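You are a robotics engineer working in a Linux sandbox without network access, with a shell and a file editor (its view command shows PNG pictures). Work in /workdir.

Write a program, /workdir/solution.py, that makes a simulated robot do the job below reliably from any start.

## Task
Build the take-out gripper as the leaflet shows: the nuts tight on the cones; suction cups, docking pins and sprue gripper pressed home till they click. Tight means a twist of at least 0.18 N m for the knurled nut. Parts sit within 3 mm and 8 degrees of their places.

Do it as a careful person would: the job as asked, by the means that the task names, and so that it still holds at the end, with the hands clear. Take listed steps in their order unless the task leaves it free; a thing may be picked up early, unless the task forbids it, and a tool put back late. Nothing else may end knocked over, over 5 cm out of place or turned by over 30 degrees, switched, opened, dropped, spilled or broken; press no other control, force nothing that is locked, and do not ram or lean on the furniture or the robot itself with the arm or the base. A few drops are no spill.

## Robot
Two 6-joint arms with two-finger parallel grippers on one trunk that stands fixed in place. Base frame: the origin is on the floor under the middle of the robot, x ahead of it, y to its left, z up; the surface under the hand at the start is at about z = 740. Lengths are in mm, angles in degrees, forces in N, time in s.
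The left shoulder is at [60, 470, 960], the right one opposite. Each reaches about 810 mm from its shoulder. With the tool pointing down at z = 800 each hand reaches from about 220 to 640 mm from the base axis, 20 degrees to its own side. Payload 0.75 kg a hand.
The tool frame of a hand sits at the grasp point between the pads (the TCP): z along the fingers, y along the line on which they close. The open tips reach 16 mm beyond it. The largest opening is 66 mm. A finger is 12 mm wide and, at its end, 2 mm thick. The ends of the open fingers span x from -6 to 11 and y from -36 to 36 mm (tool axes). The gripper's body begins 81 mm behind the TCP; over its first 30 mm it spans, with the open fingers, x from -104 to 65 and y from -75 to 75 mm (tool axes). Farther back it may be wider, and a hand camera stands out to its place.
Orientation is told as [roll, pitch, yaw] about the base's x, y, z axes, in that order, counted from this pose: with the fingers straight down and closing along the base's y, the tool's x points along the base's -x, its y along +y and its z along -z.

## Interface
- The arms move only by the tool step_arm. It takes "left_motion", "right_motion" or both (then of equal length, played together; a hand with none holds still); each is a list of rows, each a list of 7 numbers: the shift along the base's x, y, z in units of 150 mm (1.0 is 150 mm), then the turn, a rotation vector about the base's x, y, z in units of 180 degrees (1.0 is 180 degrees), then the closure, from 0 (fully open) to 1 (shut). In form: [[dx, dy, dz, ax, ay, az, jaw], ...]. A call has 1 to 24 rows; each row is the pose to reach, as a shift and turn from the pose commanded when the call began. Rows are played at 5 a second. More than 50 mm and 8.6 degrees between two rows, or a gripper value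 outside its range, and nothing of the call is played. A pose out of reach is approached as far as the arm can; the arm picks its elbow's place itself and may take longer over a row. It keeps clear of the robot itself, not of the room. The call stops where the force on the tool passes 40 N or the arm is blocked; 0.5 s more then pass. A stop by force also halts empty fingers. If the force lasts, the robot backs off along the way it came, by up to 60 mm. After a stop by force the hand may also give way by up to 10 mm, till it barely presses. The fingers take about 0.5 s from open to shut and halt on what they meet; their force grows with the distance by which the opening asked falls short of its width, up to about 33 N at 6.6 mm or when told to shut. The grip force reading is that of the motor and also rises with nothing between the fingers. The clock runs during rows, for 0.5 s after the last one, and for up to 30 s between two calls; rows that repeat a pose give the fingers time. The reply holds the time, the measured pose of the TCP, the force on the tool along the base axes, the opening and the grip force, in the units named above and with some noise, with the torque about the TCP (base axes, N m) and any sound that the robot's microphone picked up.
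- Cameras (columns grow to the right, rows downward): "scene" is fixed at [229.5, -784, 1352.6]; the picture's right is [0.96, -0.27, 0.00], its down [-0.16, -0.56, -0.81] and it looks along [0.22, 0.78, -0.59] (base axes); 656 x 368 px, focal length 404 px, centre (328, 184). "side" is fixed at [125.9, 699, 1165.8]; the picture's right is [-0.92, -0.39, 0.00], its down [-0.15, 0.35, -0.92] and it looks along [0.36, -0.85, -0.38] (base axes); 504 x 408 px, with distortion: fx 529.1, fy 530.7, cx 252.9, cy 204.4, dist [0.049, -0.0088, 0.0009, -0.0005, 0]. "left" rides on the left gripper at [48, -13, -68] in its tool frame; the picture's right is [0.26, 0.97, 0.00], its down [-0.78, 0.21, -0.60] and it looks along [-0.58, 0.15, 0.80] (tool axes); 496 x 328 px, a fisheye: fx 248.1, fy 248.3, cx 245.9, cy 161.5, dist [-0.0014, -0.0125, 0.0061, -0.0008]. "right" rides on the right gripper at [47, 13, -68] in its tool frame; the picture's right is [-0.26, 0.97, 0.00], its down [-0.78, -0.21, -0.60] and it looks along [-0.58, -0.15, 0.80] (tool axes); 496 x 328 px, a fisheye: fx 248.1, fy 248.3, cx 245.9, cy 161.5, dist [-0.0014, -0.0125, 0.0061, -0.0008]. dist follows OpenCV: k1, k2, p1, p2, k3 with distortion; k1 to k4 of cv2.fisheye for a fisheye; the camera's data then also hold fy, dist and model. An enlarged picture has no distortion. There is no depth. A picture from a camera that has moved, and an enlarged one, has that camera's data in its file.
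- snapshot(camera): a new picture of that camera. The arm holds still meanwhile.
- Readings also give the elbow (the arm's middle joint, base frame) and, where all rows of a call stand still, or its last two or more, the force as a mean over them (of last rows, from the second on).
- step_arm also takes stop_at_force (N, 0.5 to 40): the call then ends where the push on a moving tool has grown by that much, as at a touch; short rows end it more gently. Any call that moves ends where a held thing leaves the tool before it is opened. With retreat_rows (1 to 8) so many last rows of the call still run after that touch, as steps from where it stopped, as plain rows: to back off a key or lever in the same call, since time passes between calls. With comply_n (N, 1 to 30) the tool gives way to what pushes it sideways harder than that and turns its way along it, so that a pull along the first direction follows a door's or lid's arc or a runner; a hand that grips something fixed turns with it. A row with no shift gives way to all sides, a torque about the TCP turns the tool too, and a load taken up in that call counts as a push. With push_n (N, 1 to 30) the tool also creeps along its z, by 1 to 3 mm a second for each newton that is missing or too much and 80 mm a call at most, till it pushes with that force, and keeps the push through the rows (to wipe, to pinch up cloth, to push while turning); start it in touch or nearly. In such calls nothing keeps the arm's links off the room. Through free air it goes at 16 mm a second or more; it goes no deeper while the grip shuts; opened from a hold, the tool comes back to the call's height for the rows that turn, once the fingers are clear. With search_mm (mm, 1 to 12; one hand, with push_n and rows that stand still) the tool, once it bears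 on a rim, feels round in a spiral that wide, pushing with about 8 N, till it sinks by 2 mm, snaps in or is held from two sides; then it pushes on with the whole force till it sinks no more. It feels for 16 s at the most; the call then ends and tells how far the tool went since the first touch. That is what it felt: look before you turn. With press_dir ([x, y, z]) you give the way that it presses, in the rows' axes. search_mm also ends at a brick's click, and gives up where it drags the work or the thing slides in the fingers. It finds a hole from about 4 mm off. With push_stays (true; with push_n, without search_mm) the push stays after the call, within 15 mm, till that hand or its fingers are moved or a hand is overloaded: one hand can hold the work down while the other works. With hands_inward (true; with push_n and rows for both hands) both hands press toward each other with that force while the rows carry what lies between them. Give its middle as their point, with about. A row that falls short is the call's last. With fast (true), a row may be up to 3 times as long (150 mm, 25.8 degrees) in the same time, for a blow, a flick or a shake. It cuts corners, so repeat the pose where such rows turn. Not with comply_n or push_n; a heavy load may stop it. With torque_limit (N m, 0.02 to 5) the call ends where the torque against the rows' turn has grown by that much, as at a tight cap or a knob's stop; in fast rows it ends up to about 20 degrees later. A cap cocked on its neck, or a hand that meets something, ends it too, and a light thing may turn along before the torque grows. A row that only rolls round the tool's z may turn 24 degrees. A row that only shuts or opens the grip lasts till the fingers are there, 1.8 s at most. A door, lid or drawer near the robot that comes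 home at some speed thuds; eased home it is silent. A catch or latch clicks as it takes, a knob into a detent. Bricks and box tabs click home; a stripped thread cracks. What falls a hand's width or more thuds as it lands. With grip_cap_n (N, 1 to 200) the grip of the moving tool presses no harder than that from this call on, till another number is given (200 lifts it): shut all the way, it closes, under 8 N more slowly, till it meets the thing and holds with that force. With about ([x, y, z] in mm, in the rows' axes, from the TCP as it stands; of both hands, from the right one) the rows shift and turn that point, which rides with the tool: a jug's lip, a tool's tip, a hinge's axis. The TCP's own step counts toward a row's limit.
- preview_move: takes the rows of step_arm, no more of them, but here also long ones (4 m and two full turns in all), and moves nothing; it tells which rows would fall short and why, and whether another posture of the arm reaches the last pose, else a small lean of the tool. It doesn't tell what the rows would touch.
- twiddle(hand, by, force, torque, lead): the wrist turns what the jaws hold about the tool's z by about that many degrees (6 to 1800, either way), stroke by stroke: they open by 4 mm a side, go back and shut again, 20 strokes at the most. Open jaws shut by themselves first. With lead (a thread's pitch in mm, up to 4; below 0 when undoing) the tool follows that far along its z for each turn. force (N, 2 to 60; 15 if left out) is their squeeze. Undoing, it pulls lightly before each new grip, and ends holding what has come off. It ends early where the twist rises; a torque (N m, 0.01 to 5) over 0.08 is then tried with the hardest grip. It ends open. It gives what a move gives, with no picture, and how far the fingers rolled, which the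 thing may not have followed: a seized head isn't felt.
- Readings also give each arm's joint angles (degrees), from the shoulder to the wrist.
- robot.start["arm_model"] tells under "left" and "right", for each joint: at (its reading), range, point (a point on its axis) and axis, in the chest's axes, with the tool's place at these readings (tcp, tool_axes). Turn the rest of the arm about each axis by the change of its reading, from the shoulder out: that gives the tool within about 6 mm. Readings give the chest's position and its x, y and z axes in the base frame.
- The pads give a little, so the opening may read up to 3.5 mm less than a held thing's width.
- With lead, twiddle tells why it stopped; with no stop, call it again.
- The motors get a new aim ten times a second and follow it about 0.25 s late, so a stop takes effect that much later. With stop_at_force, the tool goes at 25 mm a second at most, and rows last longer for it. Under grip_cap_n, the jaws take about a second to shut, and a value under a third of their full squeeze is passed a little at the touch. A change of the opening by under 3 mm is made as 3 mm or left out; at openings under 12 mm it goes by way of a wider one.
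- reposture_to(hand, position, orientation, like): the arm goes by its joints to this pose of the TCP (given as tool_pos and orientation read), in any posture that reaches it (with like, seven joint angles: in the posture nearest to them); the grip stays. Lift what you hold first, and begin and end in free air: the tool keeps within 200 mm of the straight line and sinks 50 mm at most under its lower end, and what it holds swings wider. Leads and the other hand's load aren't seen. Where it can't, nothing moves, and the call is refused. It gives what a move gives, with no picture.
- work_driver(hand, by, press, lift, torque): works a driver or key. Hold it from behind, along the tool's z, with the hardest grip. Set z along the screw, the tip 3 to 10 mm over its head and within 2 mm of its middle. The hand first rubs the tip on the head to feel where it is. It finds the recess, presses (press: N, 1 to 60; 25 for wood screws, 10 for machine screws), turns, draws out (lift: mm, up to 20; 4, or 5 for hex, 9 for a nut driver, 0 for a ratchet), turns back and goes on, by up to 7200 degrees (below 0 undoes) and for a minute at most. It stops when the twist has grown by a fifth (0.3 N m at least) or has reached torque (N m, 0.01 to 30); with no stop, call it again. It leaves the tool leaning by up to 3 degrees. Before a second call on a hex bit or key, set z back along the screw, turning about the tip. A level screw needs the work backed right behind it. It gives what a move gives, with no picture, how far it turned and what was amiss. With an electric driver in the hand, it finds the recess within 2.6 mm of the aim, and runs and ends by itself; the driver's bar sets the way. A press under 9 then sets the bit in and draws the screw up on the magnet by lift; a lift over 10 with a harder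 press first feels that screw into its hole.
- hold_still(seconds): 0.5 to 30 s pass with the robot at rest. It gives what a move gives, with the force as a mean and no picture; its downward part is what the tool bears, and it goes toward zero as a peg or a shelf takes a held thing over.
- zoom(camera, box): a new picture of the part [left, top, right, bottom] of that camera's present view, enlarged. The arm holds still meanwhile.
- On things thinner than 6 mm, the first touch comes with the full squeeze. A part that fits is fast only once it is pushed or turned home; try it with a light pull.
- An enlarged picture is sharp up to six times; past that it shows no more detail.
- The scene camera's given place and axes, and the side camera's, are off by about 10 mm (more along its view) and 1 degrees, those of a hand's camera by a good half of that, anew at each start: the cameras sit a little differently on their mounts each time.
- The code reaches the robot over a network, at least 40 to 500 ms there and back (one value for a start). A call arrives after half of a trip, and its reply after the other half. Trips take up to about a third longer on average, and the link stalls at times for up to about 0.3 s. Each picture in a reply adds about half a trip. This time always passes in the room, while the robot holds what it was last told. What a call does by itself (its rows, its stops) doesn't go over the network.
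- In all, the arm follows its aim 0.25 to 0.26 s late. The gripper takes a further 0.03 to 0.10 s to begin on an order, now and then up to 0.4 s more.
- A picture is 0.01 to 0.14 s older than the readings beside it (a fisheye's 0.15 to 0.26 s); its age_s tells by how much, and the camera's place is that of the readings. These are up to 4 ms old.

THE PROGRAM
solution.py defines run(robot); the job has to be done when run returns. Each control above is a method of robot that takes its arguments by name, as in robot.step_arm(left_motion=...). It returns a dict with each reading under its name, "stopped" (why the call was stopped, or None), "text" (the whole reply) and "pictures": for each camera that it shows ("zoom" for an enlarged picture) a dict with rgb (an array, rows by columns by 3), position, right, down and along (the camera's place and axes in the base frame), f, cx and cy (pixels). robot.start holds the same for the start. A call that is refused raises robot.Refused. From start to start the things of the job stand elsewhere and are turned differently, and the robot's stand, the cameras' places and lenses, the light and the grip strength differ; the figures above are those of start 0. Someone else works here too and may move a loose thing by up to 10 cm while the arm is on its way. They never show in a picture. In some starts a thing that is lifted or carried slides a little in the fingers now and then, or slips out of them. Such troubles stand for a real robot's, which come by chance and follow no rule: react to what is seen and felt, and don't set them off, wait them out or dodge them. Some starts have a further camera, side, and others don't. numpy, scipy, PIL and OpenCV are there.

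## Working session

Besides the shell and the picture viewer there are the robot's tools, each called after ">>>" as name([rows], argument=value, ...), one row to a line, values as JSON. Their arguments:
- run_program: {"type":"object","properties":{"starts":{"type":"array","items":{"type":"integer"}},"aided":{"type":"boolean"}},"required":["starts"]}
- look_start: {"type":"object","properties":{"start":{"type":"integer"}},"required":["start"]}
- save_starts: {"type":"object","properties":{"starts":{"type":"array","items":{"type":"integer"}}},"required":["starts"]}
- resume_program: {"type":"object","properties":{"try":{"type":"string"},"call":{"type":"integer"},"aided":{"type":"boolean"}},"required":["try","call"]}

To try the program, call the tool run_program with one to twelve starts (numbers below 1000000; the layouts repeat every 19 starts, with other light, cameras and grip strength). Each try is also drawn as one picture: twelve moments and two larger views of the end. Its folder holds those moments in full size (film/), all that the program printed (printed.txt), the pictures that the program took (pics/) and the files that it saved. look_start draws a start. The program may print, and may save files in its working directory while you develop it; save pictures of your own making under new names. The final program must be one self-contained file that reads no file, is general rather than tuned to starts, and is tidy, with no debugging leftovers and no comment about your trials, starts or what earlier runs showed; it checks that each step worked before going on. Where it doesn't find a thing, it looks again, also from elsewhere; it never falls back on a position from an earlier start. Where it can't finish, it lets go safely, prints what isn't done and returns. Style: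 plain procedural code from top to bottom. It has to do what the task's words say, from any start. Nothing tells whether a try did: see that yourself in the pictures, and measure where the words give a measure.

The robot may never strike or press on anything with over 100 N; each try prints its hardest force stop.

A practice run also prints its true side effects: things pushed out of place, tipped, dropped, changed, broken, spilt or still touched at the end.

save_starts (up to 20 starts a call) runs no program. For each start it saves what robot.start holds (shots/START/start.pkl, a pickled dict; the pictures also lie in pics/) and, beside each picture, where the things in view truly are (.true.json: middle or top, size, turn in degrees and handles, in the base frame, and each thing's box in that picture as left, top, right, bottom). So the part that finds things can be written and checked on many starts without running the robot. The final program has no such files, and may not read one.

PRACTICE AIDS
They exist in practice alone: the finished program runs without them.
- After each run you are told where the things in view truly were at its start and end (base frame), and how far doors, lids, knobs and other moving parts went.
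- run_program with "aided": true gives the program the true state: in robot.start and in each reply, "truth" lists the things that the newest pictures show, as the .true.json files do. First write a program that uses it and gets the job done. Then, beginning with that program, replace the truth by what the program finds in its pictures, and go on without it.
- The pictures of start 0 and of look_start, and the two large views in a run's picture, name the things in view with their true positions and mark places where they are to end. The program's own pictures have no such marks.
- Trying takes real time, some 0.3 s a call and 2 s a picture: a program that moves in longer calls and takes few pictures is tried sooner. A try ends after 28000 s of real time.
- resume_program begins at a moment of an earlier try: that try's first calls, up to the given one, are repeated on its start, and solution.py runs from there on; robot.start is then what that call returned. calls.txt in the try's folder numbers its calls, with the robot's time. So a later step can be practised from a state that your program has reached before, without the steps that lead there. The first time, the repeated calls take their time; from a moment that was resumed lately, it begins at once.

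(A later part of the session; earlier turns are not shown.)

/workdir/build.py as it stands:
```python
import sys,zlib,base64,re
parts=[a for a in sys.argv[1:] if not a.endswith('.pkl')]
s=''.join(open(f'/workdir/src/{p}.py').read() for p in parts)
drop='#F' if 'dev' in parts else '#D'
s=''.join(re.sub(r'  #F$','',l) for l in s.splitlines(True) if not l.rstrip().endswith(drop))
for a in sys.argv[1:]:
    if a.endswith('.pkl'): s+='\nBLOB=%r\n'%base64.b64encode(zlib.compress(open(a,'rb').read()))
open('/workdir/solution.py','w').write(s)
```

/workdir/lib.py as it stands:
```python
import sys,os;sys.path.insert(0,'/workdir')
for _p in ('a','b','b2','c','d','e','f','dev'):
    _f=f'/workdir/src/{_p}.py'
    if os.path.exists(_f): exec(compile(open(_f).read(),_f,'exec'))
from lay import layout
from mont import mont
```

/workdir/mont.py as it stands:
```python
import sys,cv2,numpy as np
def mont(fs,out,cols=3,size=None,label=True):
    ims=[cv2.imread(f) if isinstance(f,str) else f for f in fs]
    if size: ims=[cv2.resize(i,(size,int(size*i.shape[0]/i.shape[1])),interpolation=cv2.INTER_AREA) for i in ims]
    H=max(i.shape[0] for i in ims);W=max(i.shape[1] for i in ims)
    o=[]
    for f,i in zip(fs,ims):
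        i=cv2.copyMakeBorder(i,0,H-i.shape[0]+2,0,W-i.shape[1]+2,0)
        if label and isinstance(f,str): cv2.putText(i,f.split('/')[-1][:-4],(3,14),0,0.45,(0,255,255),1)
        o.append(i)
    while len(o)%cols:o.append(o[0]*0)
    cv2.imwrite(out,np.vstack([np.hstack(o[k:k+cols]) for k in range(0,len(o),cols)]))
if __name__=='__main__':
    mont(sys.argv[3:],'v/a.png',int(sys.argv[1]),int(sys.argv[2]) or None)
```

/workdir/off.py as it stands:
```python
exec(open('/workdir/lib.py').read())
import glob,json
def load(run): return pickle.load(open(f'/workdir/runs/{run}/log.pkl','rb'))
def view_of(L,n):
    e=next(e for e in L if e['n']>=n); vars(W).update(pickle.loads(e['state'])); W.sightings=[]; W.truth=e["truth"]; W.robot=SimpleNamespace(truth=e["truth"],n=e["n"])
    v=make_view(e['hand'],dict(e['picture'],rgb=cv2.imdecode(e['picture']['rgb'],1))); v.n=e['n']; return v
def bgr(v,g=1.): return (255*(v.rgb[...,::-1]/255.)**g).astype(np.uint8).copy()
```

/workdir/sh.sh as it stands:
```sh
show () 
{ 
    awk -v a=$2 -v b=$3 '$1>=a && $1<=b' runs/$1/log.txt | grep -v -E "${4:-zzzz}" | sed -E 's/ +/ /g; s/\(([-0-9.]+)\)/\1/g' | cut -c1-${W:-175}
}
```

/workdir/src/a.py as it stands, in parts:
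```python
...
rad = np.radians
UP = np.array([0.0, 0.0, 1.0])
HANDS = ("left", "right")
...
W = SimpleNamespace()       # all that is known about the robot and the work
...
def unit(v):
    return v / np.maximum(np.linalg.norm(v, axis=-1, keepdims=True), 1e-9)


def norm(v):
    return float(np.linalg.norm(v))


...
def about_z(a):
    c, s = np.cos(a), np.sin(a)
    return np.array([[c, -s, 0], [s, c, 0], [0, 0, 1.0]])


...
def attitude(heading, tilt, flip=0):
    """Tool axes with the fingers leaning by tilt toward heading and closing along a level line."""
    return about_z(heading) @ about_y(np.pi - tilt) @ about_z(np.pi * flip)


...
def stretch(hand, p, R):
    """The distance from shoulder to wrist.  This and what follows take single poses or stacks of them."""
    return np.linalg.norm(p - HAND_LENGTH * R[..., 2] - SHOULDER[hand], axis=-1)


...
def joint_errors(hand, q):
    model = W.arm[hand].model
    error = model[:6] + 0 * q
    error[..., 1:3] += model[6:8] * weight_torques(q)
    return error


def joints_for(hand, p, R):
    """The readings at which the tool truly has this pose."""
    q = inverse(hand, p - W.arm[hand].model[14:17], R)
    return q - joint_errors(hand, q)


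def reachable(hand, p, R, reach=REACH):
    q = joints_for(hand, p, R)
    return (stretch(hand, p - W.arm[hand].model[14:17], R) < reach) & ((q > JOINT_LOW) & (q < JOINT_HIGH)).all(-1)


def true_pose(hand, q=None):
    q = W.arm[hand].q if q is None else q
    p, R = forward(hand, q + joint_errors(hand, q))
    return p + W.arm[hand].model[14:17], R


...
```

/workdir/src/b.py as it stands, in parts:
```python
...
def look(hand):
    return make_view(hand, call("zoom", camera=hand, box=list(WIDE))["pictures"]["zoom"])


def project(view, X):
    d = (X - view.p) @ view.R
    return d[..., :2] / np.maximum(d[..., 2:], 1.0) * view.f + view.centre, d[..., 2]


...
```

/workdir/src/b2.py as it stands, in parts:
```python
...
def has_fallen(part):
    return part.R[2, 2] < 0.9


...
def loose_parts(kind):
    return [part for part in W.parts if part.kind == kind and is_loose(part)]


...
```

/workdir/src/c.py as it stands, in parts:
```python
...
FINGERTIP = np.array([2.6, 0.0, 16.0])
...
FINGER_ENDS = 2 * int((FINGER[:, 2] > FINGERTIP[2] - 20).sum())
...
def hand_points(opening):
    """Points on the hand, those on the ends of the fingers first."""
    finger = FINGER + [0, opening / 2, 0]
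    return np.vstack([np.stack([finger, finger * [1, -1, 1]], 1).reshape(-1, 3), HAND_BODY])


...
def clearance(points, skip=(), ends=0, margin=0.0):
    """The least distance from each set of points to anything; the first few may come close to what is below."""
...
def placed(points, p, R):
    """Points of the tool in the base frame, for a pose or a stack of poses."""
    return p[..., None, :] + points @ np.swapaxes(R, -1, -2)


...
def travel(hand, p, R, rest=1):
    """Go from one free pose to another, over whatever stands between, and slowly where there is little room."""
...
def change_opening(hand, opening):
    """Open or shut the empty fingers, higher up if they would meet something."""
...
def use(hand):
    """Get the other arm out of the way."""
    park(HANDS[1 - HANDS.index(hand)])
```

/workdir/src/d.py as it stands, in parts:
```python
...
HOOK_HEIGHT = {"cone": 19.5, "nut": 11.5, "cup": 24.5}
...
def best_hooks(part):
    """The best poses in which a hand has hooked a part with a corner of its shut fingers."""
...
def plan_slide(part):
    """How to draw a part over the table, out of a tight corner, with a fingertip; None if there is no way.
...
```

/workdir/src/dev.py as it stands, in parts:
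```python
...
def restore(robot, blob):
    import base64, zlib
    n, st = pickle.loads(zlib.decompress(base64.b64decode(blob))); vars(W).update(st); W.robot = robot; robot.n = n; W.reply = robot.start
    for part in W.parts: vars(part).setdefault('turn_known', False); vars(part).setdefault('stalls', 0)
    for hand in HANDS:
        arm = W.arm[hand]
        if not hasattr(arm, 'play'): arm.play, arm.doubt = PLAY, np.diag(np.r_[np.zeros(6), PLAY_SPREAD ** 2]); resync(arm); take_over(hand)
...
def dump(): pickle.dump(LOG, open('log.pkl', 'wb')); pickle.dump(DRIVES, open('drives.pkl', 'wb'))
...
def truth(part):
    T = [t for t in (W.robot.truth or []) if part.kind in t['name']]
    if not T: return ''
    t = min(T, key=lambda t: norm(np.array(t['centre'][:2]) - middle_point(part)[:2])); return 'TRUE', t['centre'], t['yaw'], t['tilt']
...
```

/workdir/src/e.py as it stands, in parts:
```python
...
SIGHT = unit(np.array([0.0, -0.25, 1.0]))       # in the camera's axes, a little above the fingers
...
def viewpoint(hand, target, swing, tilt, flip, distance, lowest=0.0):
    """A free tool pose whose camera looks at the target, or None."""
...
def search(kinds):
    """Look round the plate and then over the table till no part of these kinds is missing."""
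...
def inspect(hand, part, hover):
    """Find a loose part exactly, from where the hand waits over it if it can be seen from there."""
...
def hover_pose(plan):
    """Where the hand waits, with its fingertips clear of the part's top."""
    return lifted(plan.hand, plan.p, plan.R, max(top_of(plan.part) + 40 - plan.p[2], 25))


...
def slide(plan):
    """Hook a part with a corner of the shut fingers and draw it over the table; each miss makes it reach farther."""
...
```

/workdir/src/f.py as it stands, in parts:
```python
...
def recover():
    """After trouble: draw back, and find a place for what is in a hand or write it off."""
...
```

View /workdir/v/a.png

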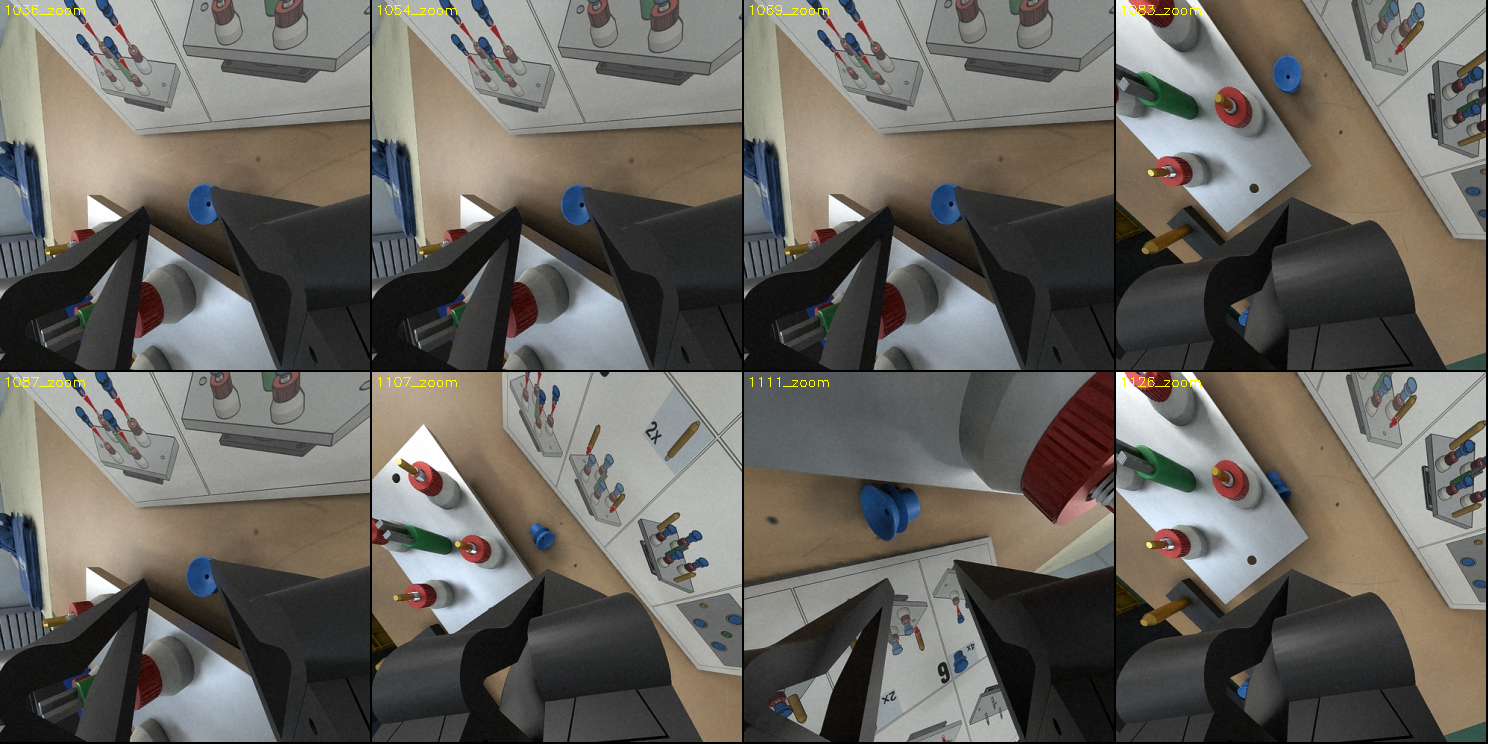

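```bash
cd /workdir; cat > t28.py <<'EOF'
from off import *
import off
def setup(stage):
    n,st=pickle.load(open(f'runs/026_start149/cp_{stage}.pkl','rb')); vars(W).update(st); W.balks=[]
    return min(loose_parts('cup'),key=lambda p:norm(p.foot[:2]-(604,7)))
def best(cup,hand,point,kind,gap,reach):
    sg=1 if hand=='right' else -1
    spins={'corner':np.arange(0,360,7.5),'edge':[90,270],'notch':[0,180]}[kind]
    fine=1.5 if kind!='corner' else 3
    R=np.array([attitude(sg*h,l)@about_z(s) for h in rad(np.arange(40,100,fine)) for l in rad(np.arange(30,70,fine)) for s in rad(spins)])
    x,y,_=R[:,2].T
    corner=FINGERTIP-np.column_stack([5.5*np.clip(x/0.1,-1,1),2*np.clip(y/.4,-1,1),0*x])
    p=point-np.einsum('nij,nj->ni',R,corner)
    ok=np.flatnonzero(reachable(hand,p,R,reach)&(stretch(hand,p,R)>570))
    if not len(ok): return 'none'
    F=hand_points(gap)
    room=np.concatenate([clearance(placed(F,p[s],R[s]),[cup],FINGER_ENDS) for s in np.array_split(ok,len(ok)//300+1)])
    k=ok[room.argmax()]
    return f'{room.max():5.1f} z{np.round(R[k,:,2]*100).astype(int)} up{np.round(R[k,2,:2]*100).astype(int)}'
def f(a):
    stage,point,reach=a; cup=setup(stage)
    out=f'{stage} {point} {reach}'
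    for hand in HANDS[::-1]:
        out+='\n    '+hand+' '+' | '.join(kind+' '+best(cup,hand,np.array(point,float),kind,gap,reach) for kind,gap in (('corner',0),('edge',0),('notch',10)))
    return out
from multiprocessing import Pool
A=[(s,p,r) for s,r in (('sprue',599),('sprue',603),('survey',599)) for p in ((604,-2,764.5),(604,5,764.5),(604,11,764.5),(604,-16,764),(604,-8,759))]
if __name__=='__main__':
  with Pool(2) as P:
    for l in P.map(f,A,1): print(l)
EOF
time python3 t28.py
```

```text
sprue (604, -2, 764.5) 599
    right corner   3.7 z[ 25  70 -67] up[ 53 -53] | edge  -2.6 z[ 32  54 -78] up[  0 -63] | notch  -4.0 z[ 36  52 -78] up[-63   0]
    left corner  -3.3 z[ 39 -50 -78] up[62  8] | edge  -5.7 z[ 47 -39 -79] up[ 0 61] | notch  -3.2 z[ 40 -46 -79] up[61  0]
sprue (604, 5, 764.5) 599
    right corner  -0.7 z[ 29  68 -67] up[ 64 -37] | edge  -3.8 z[ 34  55 -76] up[  0 -65] | notch  -5.0 z[ 30  66 -69] up[-73   0]
    left corner  -2.3 z[ 39 -44 -81] up[59  0] | edge  -6.2 z[ 38 -55 -74] up[ 0 67] | notch  -2.3 z[ 39 -44 -81] up[59  0]
sprue (604, 11, 764.5) 599
    right corner  -2.4 z[ 30  72 -63] up[ 72 -30] | edge  -5.0 z[ 38  55 -74] up[ 0 67] | notch  -5.5 z[ 32  65 -69] up[73  0]
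    left corner  -0.5 z[ 31 -55 -78] up[38 50] | edge  -4.5 z[ 31 -55 -78] up[ 0 63] | notch  -2.3 z[ 40 -43 -81] up[59  0]
sprue (604, -16, 764) 599
    right corner   5.2 z[ 26  62 -74] up[-47  47] | edge  -1.5 z[ 28  51 -81] up[  0 -59] | notch  -2.0 z[ 41  39 -82] up[-57   0]
    left corner  -6.2 z[ 41 -58 -71] up[-43 -56] | edge  -8.4 z[ 48 -50 -73] up[ 0 69] | notch -11.1 z[ 43 -52 -74] up[67  0]
sprue (604, -8, 759) 599
    right corner  -0.0 z[ 25  70 -67] up[ 59 -45] | edge  -5.9 z[ 40  43 -81] up[ 0 59] | notch  -5.4 z[ 31  55 -78] up[63  0]
    left corner  -6.7 z[ 41 -53 -74] up[-41 -53] | edge  -8.1 z[ 48 -40 -78] up[ 0 63] | notch  -9.5 z[ 44 -50 -74] up[-67   0]
sprue (604, -2, 764.5) 603
    right corner   3.7 z[ 25  70 -67] up[ 53 -53] | edge  -2.6 z[ 32  54 -78] up[  0 -63] | notch  -4.0 z[ 36  52 -78] up[-63   0]
    left corner  -3.3 z[ 39 -50 -78] up[62  8] | edge  -5.7 z[ 47 -39 -79] up[ 0 61] | notch  -3.2 z[ 40 -46 -79] up[61  0]
sprue (604, 5, 764.5) 603
    right corner  -0.7 z[ 29  68 -67] up[ 64 -37] | edge  -3.8 z[ 34  55 -76] up[  0 -65] | notch  -5.0 z[ 30  66 -69] up[-73   0]
    left corner  -2.3 z[ 39 -44 -81] up[59  0] | edge  -6.2 z[ 38 -55 -74] up[ 0 67] | notch  -2.3 z[ 39 -44 -81] up[59  0]
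sprue (604, 11, 764.5) 603
    right corner  -2.4 z[ 30  72 -63] up[ 72 -30] | edge  -5.0 z[ 38  55 -74] up[ 0 67] | notch  -5.5 z[ 32  65 -69] up[73  0]
    left corner  -0.5 z[ 31 -55 -78] up[38 50] | edge  -4.5 z[ 31 -55 -78] up[ 0 63] | notch  -2.3 z[ 40 -43 -81] up[59  0]
sprue (604, -16, 764) 603
    right corner   5.2 z[ 26  62 -74] up[-47  47] | edge  -1.5 z[ 28  51 -81] up[  0 -59] | notch  -2.0 z[ 41  39 -82] up[-57   0]
    left corner  -6.2 z[ 41 -58 -71] up[-43 -56] | edge  -8.4 z[ 48 -50 -73] up[ 0 69] | notch -11.1 z[ 43 -52 -74] up[67  0]
sprue (604, -8, 759) 603
    right corner  -0.0 z[ 25  70 -67] up[ 59 -45] | edge  -5.9 z[ 40  43 -81] up[ 0 59] | notch  -5.4 z[ 31  55 -78] up[63  0]
    left corner  -6.7 z[ 41 -53 -74] up[-41 -53] | edge  -8.1 z[ 48 -40 -78] up[ 0 63] | notch  -9.5 z[ 44 -50 -74] up[-67   0]
survey (604, -2, 764.5) 599
    right corner   3.6 z[ 25  70 -67] up[ 53 -53] | edge  -2.8 z[ 33  53 -78] up[ 0 63] | notch  -3.3 z[ 47  39 -79] up[-61   0]
    left corner   1.9 z[ 35 -57 -74] up[-53 -41] | edge  -3.1 z[ 35 -52 -78] up[ 0 63] | notch  -3.3 z[ 40 -46 -79] up[61  0]
survey (604, 5, 764.5) 599
    right corner   2.3 z[ 29  68 -67] up[ 53 -53] | edge  -3.8 z[ 36  52 -78] up[  0 -63] | notch  -4.1 z[ 48  40 -78] up[-63   0]
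    left corner   2.4 z[ 39 -50 -78] up[-50 -38] | edge  -2.8 z[ 33 -53 -78] up[  0 -63] | notch  -2.5 z[ 39 -44 -81] up[59  0]
survey (604, 11, 764.5) 599
    right corner  -1.5 z[ 51  43 -74] up[-62  26] | edge  -4.5 z[ 39  52 -76] up[  0 -65] | notch  -5.0 z[ 43  49 -76] up[65  0]
    left corner   2.4 z[ 43 -40 -81] up[54 22] | edge  -1.7 z[ 30 -53 -79] up[ 0 61] | notch  -1.6 z[ 37 -43 -82] up[57  0]
survey (604, -16, 764) 599
    right corner   5.5 z[ 26  62 -74] up[-47  47] | edge  -1.1 z[ 28  51 -81] up[  0 -59] | notch  -2.1 z[ 43  36 -82] up[-57   0]
    left corner  -2.6 z[ 41 -58 -71] up[-56 -43] | edge  -5.6 z[ 41 -53 -74] up[ 0 67] | notch  -6.6 z[ 37 -63 -69] up[-73   0]
survey (604, -8, 759) 599
    right corner   0.8 z[ 33  53 -78] up[ 44 -44] | edge  -6.0 z[ 42  41 -81] up[ 0 59] | notch  -5.1 z[ 31  55 -78] up[63  0]
    left corner  -2.4 z[ 41 -53 -74] up[-53 -41] | edge  -8.3 z[ 48 -40 -78] up[ 0 63] | notch  -7.8 z[ 41 -53 -74] up[-67   0]
real	0m26.881s
user	0m49.601s
sys	0m2.683s
```

```bash
cd /workdir; python3 -c "
import pickle,glob
s=pickle.load(open(sorted(glob.glob('shots/*/start.pkl'))[0],'rb'))
m=s['arm_model']['right']
print(type(m), m.keys() if isinstance(m,dict) else '')
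for j in (m['joints'] if 'joints' in m else m): print(j)
" | cut -c1-200; cat > t29.py <<'EOF'
from t28 import *
cup=setup('sprue')
m=plan_slide(cup); print(np.degrees(joints_for(m.hand,m.p,m.R)),m.R[2], np.degrees(joint_errors(m.hand,joints_for(m.hand,m.p,m.R))))
D=pickle.load(open('runs/026_start149/drives.pkl','rb'))
Q=np.degrees([d[5] for d in D]); print(Q.min(0),Q.max(0))
EOF
python3 t29.py
```

```text
<class 'dict'> dict_keys(['at', 'range', 'point', 'axis', 'slides', 'tcp', 'tool_axes'])
at
range
point
axis
slides
tcp
tool_axes
[ 33.8  69.4  39.7  44.4  38.9 166.2] [ 0.5 -0.6 -0.7] [-0.6 -0.1  0.3  1.3 -0.5 -1.5]
[ -60.8  -26.    34.8  -62.5   23.  -143.7] [ 62.4  69.9 135.1  93.4 109.5 169.1]
```

```bash
cd /workdir; python3 -c "
import pickle,glob
for f in sorted(glob.glob('shots/*/start.pkl'))[:2]:
  s=pickle.load(open(f,'rb'))
  for h in ('left','right'):
    m=s['arm_model'][h]
    print(m['range'], m['at'])
" | cut -c1-300
```

```text
[[-175.0, 175.0], [-104.0, 70.0], [0.0, 0.0], [2.0, 178.0], [-175.0, 175.0], [-105.0, 126.0], [-175.0, 175.0]] [50.73, 10.73, 0.0, 74.84, 0.1, 95.72, 50.49]
[[-175.0, 175.0], [-104.0, 70.0], [0.0, 0.0], [2.0, 178.0], [-175.0, 175.0], [-105.0, 126.0], [-175.0, 175.0]] [41.37, 10.5, 0.0, 83.1, 0.04, 87.66, 40.96]
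[[-175.0, 175.0], [-104.0, 70.0], [0.0, 0.0], [2.0, 178.0], [-175.0, 175.0], [-105.0, 126.0], [-175.0, 175.0]] [15.35, -4.43, 0.0, 99.02, -0.11, 86.6, 15.31]
[[-175.0, 175.0], [-104.0, 70.0], [0.0, 0.0], [2.0, 178.0], [-175.0, 175.0], [-105.0, 126.0], [-175.0, 175.0]] [63.55, 35.38, 0.0, 42.13, 0.14, 103.79, 63.02]
```

```bash
cd /workdir; cat > t30.py <<'EOF'
from t28 import *
def f(a):
    stage,hand,gap,top,aside=a; cup=setup(stage); sg=1 if hand=='right' else -1
    R=np.array([attitude(sg*h,l)@about_z(s) for h in rad(np.arange(20,100,2.5)) for l in rad(np.arange(26,62,2)) for s in rad(np.arange(0,360,5))])
    R=R[np.abs(R[:,2,1])<0.62]
    x,y,_=R[:,2].T
    pad=FINGERTIP+np.column_stack([-aside*np.sign(x),0*x,-2+0*x])
    point=cup.foot+(top-14*np.abs(y))[:,None]*UP
    p=point-np.einsum('nij,nj->ni',R,pad)
    ok=np.flatnonzero(reachable(hand,p,R,599)&(joints_for(hand,p,R)[:,1]>rad(62)))
    F=hand_points(gap)
    room=np.concatenate([clearance(placed(F,p[s],R[s]),[cup],FINGER_ENDS) for s in np.array_split(ok,len(ok)//300+1)])
    out=f'{a}'
    for lo,hi in ((0,.2),(.2,.35),(.35,.5),(.5,.62)):
        m=(np.abs(y[ok])>=lo)&(np.abs(y[ok])<hi); k=ok[m][room[m].argmax()]
        out+=f' | {room[m].max():5.1f} z{np.round(R[k,:,2]*100).astype(int)} y{np.round(R[k,:,1]*100).astype(int)}'
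    return out
A=[(s,h,34,23,a) for s in ('survey','sprue') for h in HANDS for a in (0,4)]
with Pool(2) as P:
    for l in P.map(f,A,1): print(l)
EOF
time python3 t30.py
```

```text
('survey', 'left', 34, 23, 0) |  -6.1 z[ 51 -29 -81] y[-30 -94  15] |  -3.4 z[ 38 -45 -81] y[-33 -88  34] |  -3.6 z[ 37 -49 -79] y[ 37  86 -35] |  -7.8 z[ 33 -58 -74] y[ 27  81 -51]
('survey', 'left', 34, 23, 4) |  -3.5 z[ 47 -36 -81] y[-42 -89  15] |  -2.3 z[ 45 -42 -79] y[ 37  89 -26] |  -3.3 z[ 37 -53 -77] y[ 35  84 -41] |  -6.4 z[ 36 -56 -74] y[ 24  83 -51]
('survey', 'right', 34, 23, 0) |  -7.5 z[ 54  35 -77] y[-35  92  17] |  -5.8 z[ 41  49 -77] y[-42  85  32] |  -6.6 z[ 39  51 -77] y[ 31 -86 -41] |  -8.2 z[ 30  73 -62] y[ 56 -66 -51]
('survey', 'right', 34, 23, 4) |  -4.9 z[ 51  39 -77] y[-43  89  17] |  -3.7 z[ 51  39 -77] y[-36  91  22] |  -5.1 z[ 33  64 -69] y[ 61 -71 -36] |  -5.4 z[ 31  75 -59] y[ 56 -64 -52]
('sprue', 'left', 34, 23, 0) |  -8.0 z[ 51 -29 -81] y[-30 -94  15] |  -9.3 z[ 50 -32 -81] y[-27 -94  20] |  -8.1 z[ 35 -50 -79] y[-34 -85  40] |  -9.3 z[ 32 -56 -77] y[-18 -83  53]
('sprue', 'left', 34, 23, 4) |  -7.8 z[ 58 -27 -77] y[36 93 -6] |  -7.9 z[ 53 -31 -79] y[ 24  95 -21] |  -7.0 z[ 37 -53 -77] y[ 19  85 -49] |  -8.0 z[ 35 -54 -77] y[-15 -84  53]
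('sprue', 'right', 34, 23, 0) |  -9.6 z[ 61  28 -74] y[-23  96  17] |  -8.3 z[ 41  53 -74] y[-53  80  28] |  -9.3 z[ 37  59 -72] y[-47  79  40] |  -9.0 z[ 36  56 -74] y[ 24 -83 -51]
('sprue', 'right', 34, 23, 4) |  -7.8 z[ 59  31 -74] y[-28  95  17] |  -7.5 z[ 41  53 -74] y[-53  80  28] |  -7.4 z[ 38  55 -74] y[ 28 -84 -47] |  -9.2 z[ 40  57 -72] y[-21  82  53]
real	0m25.169s
user	0m46.697s
sys	0m2.513s
```

```bash
cd /workdir; . ./sh.sh; W=150; show 026_start149 893 902 | cut -c1-150; grep -E "^(89[5-9]|90[12]) " runs/026_start149/texts.txt | cut -c1-330; cat > t31.py <<'EOF'
import pickle,numpy as np
np.set_printoptions(precision=2,suppress=True,linewidth=200)
for run,a,b in (('026_start149',866,925),('026_start168',900,960)):
  for d in pickle.load(open(f'runs/{run}/drives.pkl','rb')):
    if a<=d[0]<=b and np.degrees(d[4][1])>66: print(run,d[0],'cmd',np.degrees(d[3][-1]),'goal',np.degrees(d[4])[1:3],'got',np.degrees(d[5])[1:3])
EOF
python3 t31.py
```

```text
 895 1707 descend [ 1.2 0.1 -0.4]
 896 1708 creep [-1.2 -0.1 -5.6] 6.8 [ 2.3 -7.3 -4.6 8. -1.6 -4.4]
 896 1708 steer [ 1.3 1.9 -2.8]
 897 1709 steer [ 0.6 -0.4 -4. ]
 897 1709 over bore err [-0.5 0.3 6. ] F [-5.1 -4.6 3.2] Tz 0.09 gap 0.0
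 898 1710 creep [ 0.6 -0.4 -6. ] 0.8 [ 2.9 -5.9 -2.6 1. -0.3 -1.3]
 899 1711 creep [-1.9 -0.5 -5.2] 0.1 [ 2.8 -2.7 -3. 1.7 1.8 -0.1]
 899 1711 in bore err [1.9 0.4 4.9] F [0. 0.3 4.1] Tz 0.09 gap 0.0
 900 1711 shot side
 901 1712 pressing err [ 1.3 -0.7 2.5] F [-3.1 -2. 4. ] Tz 0.05 gap 0.0
 902 1715 slid err [-0.8 -0.5 -2.2] F [ 8.7 4.6 -2. ] Tz 0.01 gap 0.0
895 t=1706.9 step_arm {'right_motion': (4, [-0.062, 0.002, -0.293, -0.008, 0.012, 0.002, 1.0])} stopped=None gap=35.8,0.0 | 
896 t=1708.0 step_arm {'right_motion': (2, [-0.005, -0.0, -0.027, 0.001, 0.002, -0.001, 1.0])} stopped=None gap=35.8,0.0 | 
897 t=1709.1 step_arm {'right_motion': (2, [0.006, 0.009, -0.001, 0.005, 0.002, -0.004, 1.0])} stopped=None gap=35.8,0.0 | 
898 t=1710.1 step_arm {'right_motion': (2, [0.003, -0.002, -0.027, 0.001, 0.001, -0.002, 1.0])} stopped=None gap=35.8,0.0 | 
899 t=1711.2 step_arm {'right_motion': (2, [-0.008, -0.002, -0.027, -0.001, 0.002, 0.0, 1.0])} stopped=None gap=35.8,0.0 | 
901 t=1712.5 step_arm {'right_motion': (2, [0.002, -0.011, -0.013, -0.009, -0.008, 0.01, 1.0])} stopped=None gap=35.8,0.0 | 
902 t=1715.4 step_arm {'right_motion': (11, [0.038, -0.381, 0.09, 0.004, -0.005, -0.002, 1.0])} stopped=None gap=35.8,0.0 | 
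026_start149 867 cmd [ 33.64  65.36  40.7   42.68  40.32 168.84] goal [66.02 40.99] got [66.44 40.23]
026_start149 871 cmd [ 34.01  66.95  39.98  44.07  39.21 166.53] goal [67.61 41.01] got [67.55 41.22]
026_start149 883 cmd [ 34.01  67.07  40.36  44.01  38.75 165.57] goal [69.1  40.35] got [69.47 39.37]
026_start149 895 cmd [ 34.02  66.88  40.84  44.12  39.17 166.46] goal [67.55 41.13] got [67.81 40.79]
026_start149 901 cmd [ 34.02  68.57  39.88  43.94  38.97 165.67] goal [68.78 40.6 ] got [68.93 40.1 ]
026_start149 913 cmd [ 34.03  66.89  40.09  44.1   39.18 166.5 ] goal [67.57 41.09] got [67.45 41.26]
026_start149 920 cmd [ 34.02  68.69  39.81  43.98  38.93 165.63] goal [68.9  40.51] got [68.75 40.67]
026_start168 902 cmd [ 33.56  65.5   40.15  42.51  40.46 167.85] goal [66.2  40.53] got [66.15 40.27]
026_start168 906 cmd [ 33.56  67.05  39.68  43.91  39.3  165.5 ] goal [67.75 40.61] got [68.01 40.18]
026_start168 915 cmd [ 33.93  67.26  39.85  43.82  38.86 164.56] goal [69.26 39.92] got [69.22 40.02]
026_start168 923 cmd [ 32.12  65.5   39.38  42.83  42.22 -13.81] goal [66.2  39.76] got [65.85 40.31]
026_start168 927 cmd [ 33.07  65.49  37.42  35.89  45.09 162.79] goal [66.19 37.81] got [65.97 37.94]
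026_start168 928 cmd [ 33.08  67.18  36.5   36.72  44.04 161.63] goal [67.88 37.45] got [67.59 37.59]
026_start168 935 cmd [ 32.69  69.28  36.08  37.57  43.39 160.58] goal [69.77 36.72] got [69.77 37.27]
026_start168 948 cmd [ 31.5   66.51  38.76  38.    43.94 -10.58] goal [67.2  39.14] got [67.52 39.05]
026_start168 949 cmd [ 31.5   64.18  38.91  37.73  44.26 -10.21] goal [66.64 39.29] got [66.61 39.88]
026_start168 950 cmd [ 31.5   66.51  38.21  37.79  44.18 -10.29] goal [67.2  39.14] got [66.53 40.02]
026_start168 958 cmd [ 31.91  68.82  37.8   37.96  43.33 -11.66] goal [69.06 38.44] got [69.18 38.04]
```

```bash
cd /workdir; grep CHECKPOINT runs/026_start149/log.txt; cat > src/x5.py <<'EOF'

SHOTS = False
BEHIND = [7.0]
def hook_points(part, R):
    return part.foot + HOOK_HEIGHT[part.kind] * UP + BEHIND[0] * unit(R[:, :, 2] * (1, 1, 0))
def trial(spot, d, hand, length=40):
    BEHIND[0] = d
    cup = min(loose_parts('cup'), key=lambda p: norm(p.foot[:2] - spot))
    if has_fallen(cup): return log('fallen')
    def plan():
        k = next(k for k in best_hooks(cup) if k.hand == hand and k.R[2, 2] < -0.7 and k.R[2, 2] > -0.85)
        k.shift = -length * unit(k.R[:, 2] * (1, 1, 0)); return k
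    use(hand); change_opening(hand, 38); inspect(hand, cup, hover_pose(plan())); k = plan()
    log('TRIAL', d, cup.foot, k.shift, k.R[:, 2], k.R[2], truth(cup))
    slide(k); search(['cup'])
def run(robot):
    robot = Spy(robot); restore(robot, BLOB); W.balks = []; W.hooked = []
    for spot, d in (((518, -181), 7), ((397, -262), 3), ((325, -224), 10), ((518, -200), 0)):
        try: trial(np.array(spot), d, 'right')
        except Exception: log(format_exc()); recover()
    dump()
EOF
python3 build.py a b b2 c d e dev f x5 runs/026_start149/cp_survey.pkl
```

```text
  48    103 CHECKPOINT survey
 173    304 CHECKPOINT cone
 821   1554 CHECKPOINT nut
 862   1619 CHECKPOINT sprue
```

>>> resume_program(try="026_start149", call=48, aided=true)

```text
start 149: the program ran to its end; ended at 122 s after 10 calls; force stops 0; side effects: none; picture: runs/028_start149/film.png
truly, at the start (base frame, mm): stand-off cone middle [344.0, 298.0, 751.0], turned -79.0 degrees; stand-off cone middle [590.0, 367.0, 751.0], turned -29.0 degrees; stand-off cone middle [543.0, 216.0, 751.0], turned -45.0 degrees; stand-off cone middle [610.0, 157.0, 751.0], turned -164.0 degrees; knurled nut middle [596.0, 288.0, 747.0], turned 70.0 degrees; suction cup middle [604.0, 7.0, 753.0], turned 49.0 degrees; knurled nut middle [384.0, 120.0, 747.0], turned 76.0 degrees; suction cup middle [518.0, -178.0, 753.0], turned 1.0 degrees; knurled nut middle [521.0, 427.0, 747.0], turned -142.0 degrees; suction cup middle [397.0, -261.0, 753.0], turned 11.0 degrees; knurled nut middle [405.0, 244.0, 747.0], turned 36.0 degrees; suction cup middle [325.0, -222.0, 753.0], turned -168.0 degrees; docking pin middle [370.0, -40.0, 786.0], turned -90.0 degrees; docking pin middle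 [370.0, -100.0, 786.0], turned -90.0 degrees; sprue gripper middle [595.0, -219.0, 780.0], turned 139.0 degrees
truly, at the end (base frame, mm): stand-off cone middle [344.0, 298.0, 751.0], turned -79.0 degrees; stand-off cone middle [590.0, 367.0, 751.0], turned -29.0 degrees; stand-off cone middle [543.0, 216.0, 751.0], turned -45.0 degrees; stand-off cone middle [610.0, 157.0, 751.0], turned -164.0 degrees; knurled nut middle [596.0, 288.0, 747.0], turned 70.0 degrees; suction cup middle [604.0, 7.0, 753.0], turned 49.0 degrees; knurled nut middle [384.0, 120.0, 747.0], turned 76.0 degrees; suction cup middle [518.0, -178.0, 753.0], turned 1.0 degrees; knurled nut middle [521.0, 427.0, 747.0], turned -142.0 degrees; suction cup middle [397.0, -261.0, 753.0], turned 11.0 degrees; knurled nut middle [405.0, 244.0, 747.0], turned 36.0 degrees; suction cup middle [325.0, -222.0, 753.0], turned -168.0 degrees; docking pin middle [370.0, -40.0, 786.0], turned -90.0 degrees; docking pin middle [370.0, -100.0, 786.0], turned -90.0 degrees; sprue gripper middle [595.0, -219.0, 780.0], turned 139.0 degrees
```

```bash
cd /workdir; head -20 runs/028_start149/log.txt | cut -c1-200
```

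```text
  50    107 Traceback (most recent call last):
  File "solution.py", line 2420, in run
    try: trial(np.(spot), d, 'right')
         ~~~~~^^^^^^^^^^^^^^^^^^^^^^^^^^^^
  File "solution.py", line 2414, in trial
    use(hand); change_opening(hand, 38); inspect(hand, cup, hover_pose(plan())); k = plan()
                                                                       ~~~~^^
  File "solution.py", line 2412, in plan
    k = next(k for k in best_hooks(cup) if k.hand == hand and k.R[2, 2] < -0.7 and k.R[2, 2] > -0.85)
StopIteration

  52    111 Traceback (most recent call last):
  File "solution.py", line 2420, in run
    try: trial(np.(spot), d, 'right')
         ~~~~~^^^^^^^^^^^^^^^^^^^^^^^^^^^^
  File "solution.py", line 2414, in trial
    use(hand); change_opening(hand, 38); inspect(hand, cup, hover_pose(plan())); k = plan()
                                                                       ~~~~^^
  File "solution.py", line 2412, in plan
    k = next(k for k in best_hooks(cup) if k.hand == hand and k.R[2, 2] < -0.7 and k.R[2, 2] > -0.85)
```

```bash
cd /workdir; sed -i 's/ and k.R\[2, 2\] < -0.7 and k.R\[2, 2\] > -0.85//' src/x5.py; python3 build.py a b b2 c d e dev f x5 runs/026_start149/cp_survey.pkl
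```

```text
(no output)
```

>>> resume_program(try="026_start149", call=48, aided=true)

```text
start 149: the program ran to its end; ended at 212 s after 53 calls; force stops 0; side effects: none; picture: runs/029_start149/film.png
truly, at the start (base frame, mm): stand-off cone middle [344.0, 298.0, 751.0], turned -79.0 degrees; stand-off cone middle [590.0, 367.0, 751.0], turned -29.0 degrees; stand-off cone middle [543.0, 216.0, 751.0], turned -45.0 degrees; stand-off cone middle [610.0, 157.0, 751.0], turned -164.0 degrees; knurled nut middle [596.0, 288.0, 747.0], turned 70.0 degrees; suction cup middle [604.0, 7.0, 753.0], turned 49.0 degrees; knurled nut middle [384.0, 120.0, 747.0], turned 76.0 degrees; suction cup middle [518.0, -178.0, 753.0], turned 1.0 degrees; knurled nut middle [521.0, 427.0, 747.0], turned -142.0 degrees; suction cup middle [397.0, -261.0, 753.0], turned 11.0 degrees; knurled nut middle [405.0, 244.0, 747.0], turned 36.0 degrees; suction cup middle [325.0, -222.0, 753.0], turned -168.0 degrees; docking pin middle [370.0, -40.0, 786.0], turned -90.0 degrees; docking pin middle [370.0, -100.0, 786.0], turned -90.0 degrees; sprue gripper middle [595.0, -219.0, 780.0], turned 139.0 degrees
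truly, at the end (base frame, mm): stand-off cone middle [344.0, 298.0, 751.0], turned -79.0 degrees; stand-off cone middle [590.0, 367.0, 751.0], turned -29.0 degrees; stand-off cone middle [543.0, 216.0, 751.0], turned -45.0 degrees; stand-off cone middle [610.0, 157.0, 751.0], turned -164.0 degrees; knurled nut middle [596.0, 288.0, 747.0], turned 70.0 degrees; suction cup middle [604.0, 7.0, 753.0], turned 49.0 degrees; knurled nut middle [384.0, 120.0, 747.0], turned 76.0 degrees; suction cup middle [502.0, -186.0, 752.0], turned -25.0 degrees; knurled nut middle [521.0, 427.0, 747.0], turned -142.0 degrees; suction cup middle [413.0, -253.0, 752.0], turned -9.0 degrees; knurled nut middle [405.0, 244.0, 747.0], turned 36.0 degrees; suction cup middle [332.0, -215.0, 756.0], turned -173.0 degrees; docking pin middle [370.0, -40.0, 786.0], turned -90.0 degrees; docking pin middle [370.0, -100.0, 786.0], turned -90.0 degrees; sprue gripper middle [595.0, -219.0, 780.0], turned 139.0 degrees; leaflet middle [760.0, -67.0, 873.0], turned -86.0 degrees
```

```bash
cd /workdir; . ./sh.sh; W=170; show 029_start149 0 1000 'creep|steer|descend|again|search|inspect'
```

```text
 52 113 TRIAL 7 [ 516.6 -180.9 740. ] [-34.6 -20. 0. ] [ 0.3 0.2 -0.9] [-0.3 0. -0.9] ('TRUE', [518.0, -178.0, 753.0], 1.0, 0)
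 57 121 over bore err [-0.4 0.4 5.9] F [-0.2 0.3 1.3] Tz -0.08 gap 0.0
 59 124 in bore err [0. 0.4 0.6] F [-0.7 -0.5 4. ] Tz -0.03 gap 0.0
 60 125 pressing err [0. 0.4 0. ] F [-3.4 -2.2 4.4] Tz -0.01 gap 0.0
 61 127 slid err [-1.6 -1.7 -5.3] F [ 4.7 2.6 -2.5] Tz 0.03 gap 0.0
 65 136 new cup [ 501.5 -188.1 752.3] [-0.9 -0.4 0.3] 0.87 ('TRUE', [502.0, -186.0, 752.0], -25.0, 71)
 68 147 TRIAL 3 [ 395.9 -263. 740. ] [34.6 20. 0. ] [-0.3 -0.2 -0.9] [ 0.3 0. -0.9] ('TRUE', [397.0, -261.0, 753.0], 11.0, 0)
 74 157 over bore err [-0.2 0.1 3.7] F [0.7 0.3 0.6] Tz 0.01 gap 0.0
 76 160 in bore err [ 0.2 0.4 -0.1] F [ 1. -0.2 5. ] Tz 0.05 gap 0.0
 77 161 pressing err [ 0.5 0.6 -0.6] F [ 0.1 -1.5 5.8] Tz 0.03 gap 0.0
 78 163 slid err [-1.7 -0.1 -3. ] F [-4.8 -2.4 1.2] Tz 0.01 gap 0.0
 83 173 new cup [ 413.1 -254.9 752.8] [0.9 0.5 0.1] 0.69 ('TRUE', [413.0, -253.0, 752.0], -9.0, 74)
 87 186 TRIAL 10 [ 324.2 -223.9 740. ] [30.6 25.7 0. ] [-0.3 -0.2 -0.9] [ 0.3 0. -0.9] ('TRUE', [325.0, -222.0, 753.0], -168.0, 0)
 92 196 over bore err [-0.3 -0.1 5.5] F [0.9 0.3 1.3] Tz -0.03 gap 0.0
 94 198 in bore err [ 0. -1.1 -0.2] F [ 0.1 -0.4 5.5] Tz -0.02 gap 0.0
 95 199 pressing err [ 0.1 -1. -0.2] F [0.6 1.1 2.4] Tz 0.04 gap 0.0
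 96 202 slid err [-0.5 -0.9 -1.9] F [-4. -3.3 2.3] Tz 0.0 gap 0.0
 101 211 new cup [ 336.9 -213.4 753. ] [0. 0. 1.] 0.72 ('TRUE', [332.0, -215.0, 756.0], -173.0, 37)
 101 211 fallen
```

```bash
cd /workdir; cat > src/x6.py <<'EOF'

def run(robot):
    robot = Spy(robot); restore(robot, BLOB); W.balks = []; W.hooked = []
    hand = 'left'; use(hand); cam = W.cams['side']; out = []
    p = np.array([330., 400., 1000.]); d = unit(p - cam['position']); hd = np.arctan2(d[1], d[0])
    change_opening(hand, 34)
    def snap(tag):
        q, R = true_pose(hand); X = q + R @ (0, 0, -30.); e = X - cam['position']; z = e @ cam['along']
        u, v = cam['cx'] + cam['f'] * e @ cam['right'] / z, cam['cy'] + cam['f'] * e @ cam['down'] / z; w = 85 * cam['f'] / z
        H, Wd = cam['shape']
        pic = robot.zoom(camera='side', box=[float(x) for x in (max(0, u - w), max(0, v - w), min(Wd, u + w), min(H, v + w))])['pictures']['zoom']
        out.append((tag, q, R, pic)); log(tag, q, R[:, 2])
    for spin in (0, 45, 90, 135, 180):
        R = attitude(0.0, rad(10)) @ about_z(rad(spin - 70))
        if reachable(hand, p, R): travel(hand, p, R, rest=2); snap(spin)
    pickle.dump(out, open('snaps.pkl', 'wb'))
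EOF
python3 build.py a b b2 c d e dev f x6 runs/026_start149/cp_survey.pkl
```

```text
(no output)
```

>>> resume_program(try="026_start149", call=48, aided=true)

```text
start 149: the program ran to its end; ended at 121 s after 11 calls; force stops 0; side effects: none; picture: runs/030_start149/film.png
truly, at the start (base frame, mm): stand-off cone middle [344.0, 298.0, 751.0], turned -79.0 degrees; stand-off cone middle [590.0, 367.0, 751.0], turned -29.0 degrees; stand-off cone middle [543.0, 216.0, 751.0], turned -45.0 degrees; stand-off cone middle [610.0, 157.0, 751.0], turned -164.0 degrees; knurled nut middle [596.0, 288.0, 747.0], turned 70.0 degrees; suction cup middle [604.0, 7.0, 753.0], turned 49.0 degrees; knurled nut middle [384.0, 120.0, 747.0], turned 76.0 degrees; suction cup middle [518.0, -178.0, 753.0], turned 1.0 degrees; knurled nut middle [521.0, 427.0, 747.0], turned -142.0 degrees; suction cup middle [397.0, -261.0, 753.0], turned 11.0 degrees; knurled nut middle [405.0, 244.0, 747.0], turned 36.0 degrees; suction cup middle [325.0, -222.0, 753.0], turned -168.0 degrees; docking pin middle [370.0, -40.0, 786.0], turned -90.0 degrees; docking pin middle [370.0, -100.0, 786.0], turned -90.0 degrees; sprue gripper middle [595.0, -219.0, 780.0], turned 139.0 degrees
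truly, at the end (base frame, mm): stand-off cone middle [344.0, 298.0, 751.0], turned -79.0 degrees; stand-off cone middle [590.0, 367.0, 751.0], turned -29.0 degrees; stand-off cone middle [543.0, 216.0, 751.0], turned -45.0 degrees; stand-off cone middle [610.0, 157.0, 751.0], turned -164.0 degrees; knurled nut middle [596.0, 288.0, 747.0], turned 70.0 degrees; suction cup middle [604.0, 7.0, 753.0], turned 49.0 degrees; knurled nut middle [384.0, 120.0, 747.0], turned 76.0 degrees; suction cup middle [518.0, -178.0, 753.0], turned 1.0 degrees; knurled nut middle [521.0, 427.0, 747.0], turned -142.0 degrees; suction cup middle [397.0, -261.0, 753.0], turned 11.0 degrees; knurled nut middle [405.0, 244.0, 747.0], turned 36.0 degrees; suction cup middle [325.0, -222.0, 753.0], turned -168.0 degrees; docking pin middle [370.0, -40.0, 786.0], turned -90.0 degrees; docking pin middle [370.0, -100.0, 786.0], turned -90.0 degrees; sprue gripper middle [595.0, -219.0, 780.0], turned 139.0 degrees
```

```bash
cd /workdir; cat runs/030_start149/log.txt | cut -c1-150; python3 -c "
import pickle,cv2,numpy as np
from mont import mont
S=pickle.load(open('runs/030_start149/snaps.pkl','rb'))
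mont([(255*(s[3]['rgb'][...,::-1]/255.)**0.5).astype(np.uint8) for s in S],'v/a.png',3,500)"
```

```text
  51    109 0 [329.8 399.1 999.3] [ 0.2  0.  -1. ]
  53    112 45 [ 329.9  400.2 1000. ] [ 0.2  0.  -1. ]
  55    114 90 [ 331.3  399.  1000.8] [ 0.2 -0.  -1. ]
  57    117 135 [ 328.9  400.4 1000.2] [ 0.2  0.  -1. ]
  59    120 180 [ 329.8  399.4 1000.4] [ 0.2 -0.  -1. ]
```

View /workdir/v/a.png

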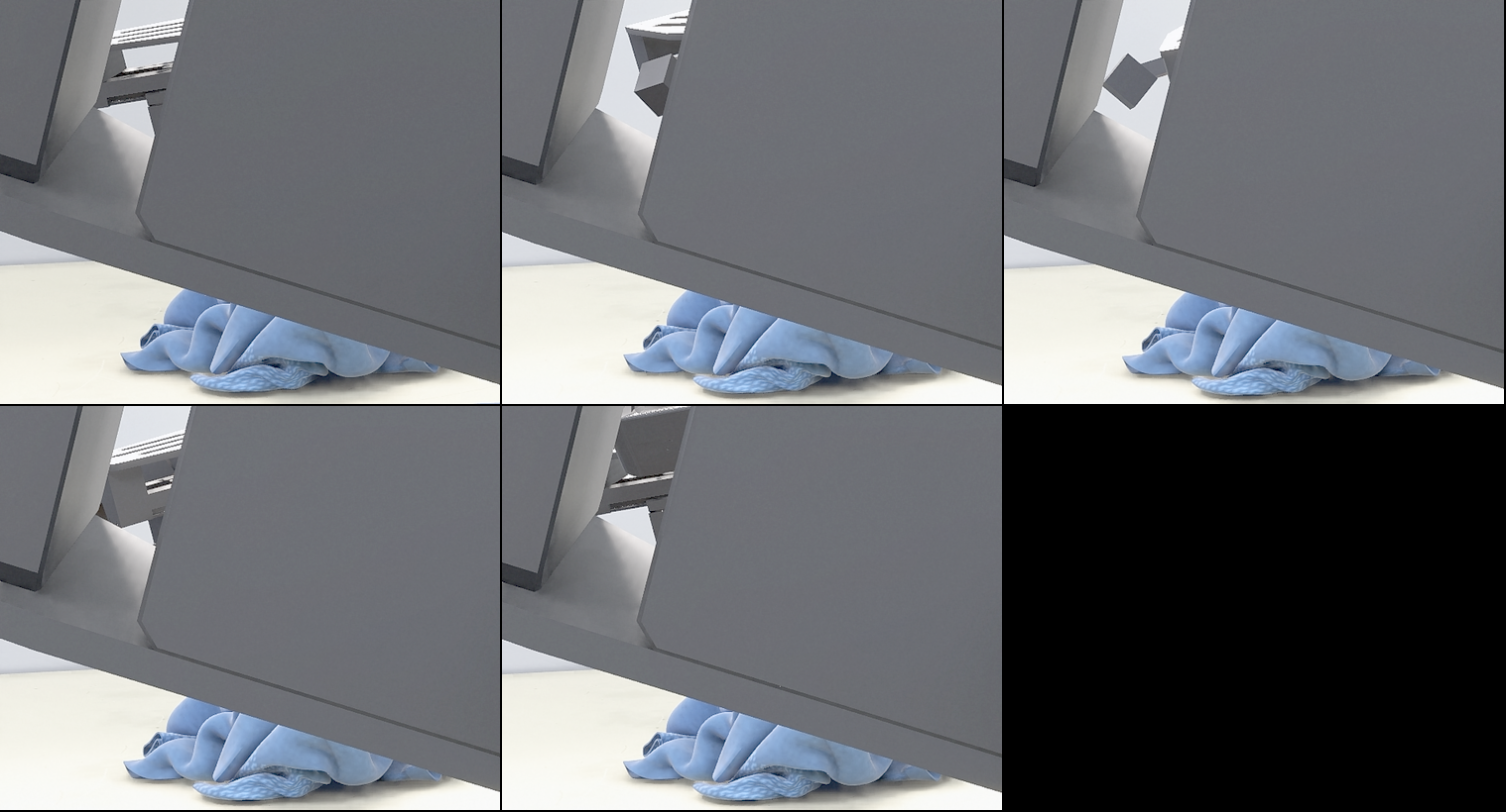

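```bash
cd /workdir; cat > src/x6.py <<'EOF'

def run(robot):
    robot = Spy(robot); restore(robot, BLOB); W.balks = []; W.hooked = []
    out = []; p = np.array([330., -130., 930.])
    change_opening('right', 34); travel('right', p, attitude(rad(60), rad(10)))
    poses = [viewpoint('left', p + 15 * UP, s, 45, f, 230) for s in (0, 20) for f in (0, 1)]
    pose = min(filter(None, poses), key=lambda a: abs((a[1] @ W.arm['left'].mount_R @ SIGHT)[2]))
    travel('left', *pose)
    for spin in (-90, -45, 0, 45, 90, 135):
        R = attitude(rad(60), rad(10)) @ about_z(rad(spin))
        if reachable('right', p, R):
            travel('right', p, R, rest=2); v = look('left')
            uv = project(v, p + 20 * UP)[0]; pic = v.picture
            out.append((spin, true_pose('right'), v.p, v.R, v.f, v.centre, pic['rgb']))
    pickle.dump(out, open('snaps.pkl', 'wb'))
EOF
python3 build.py a b b2 c d e dev f x6 runs/026_start149/cp_survey.pkl
```

```text
(no output)
```

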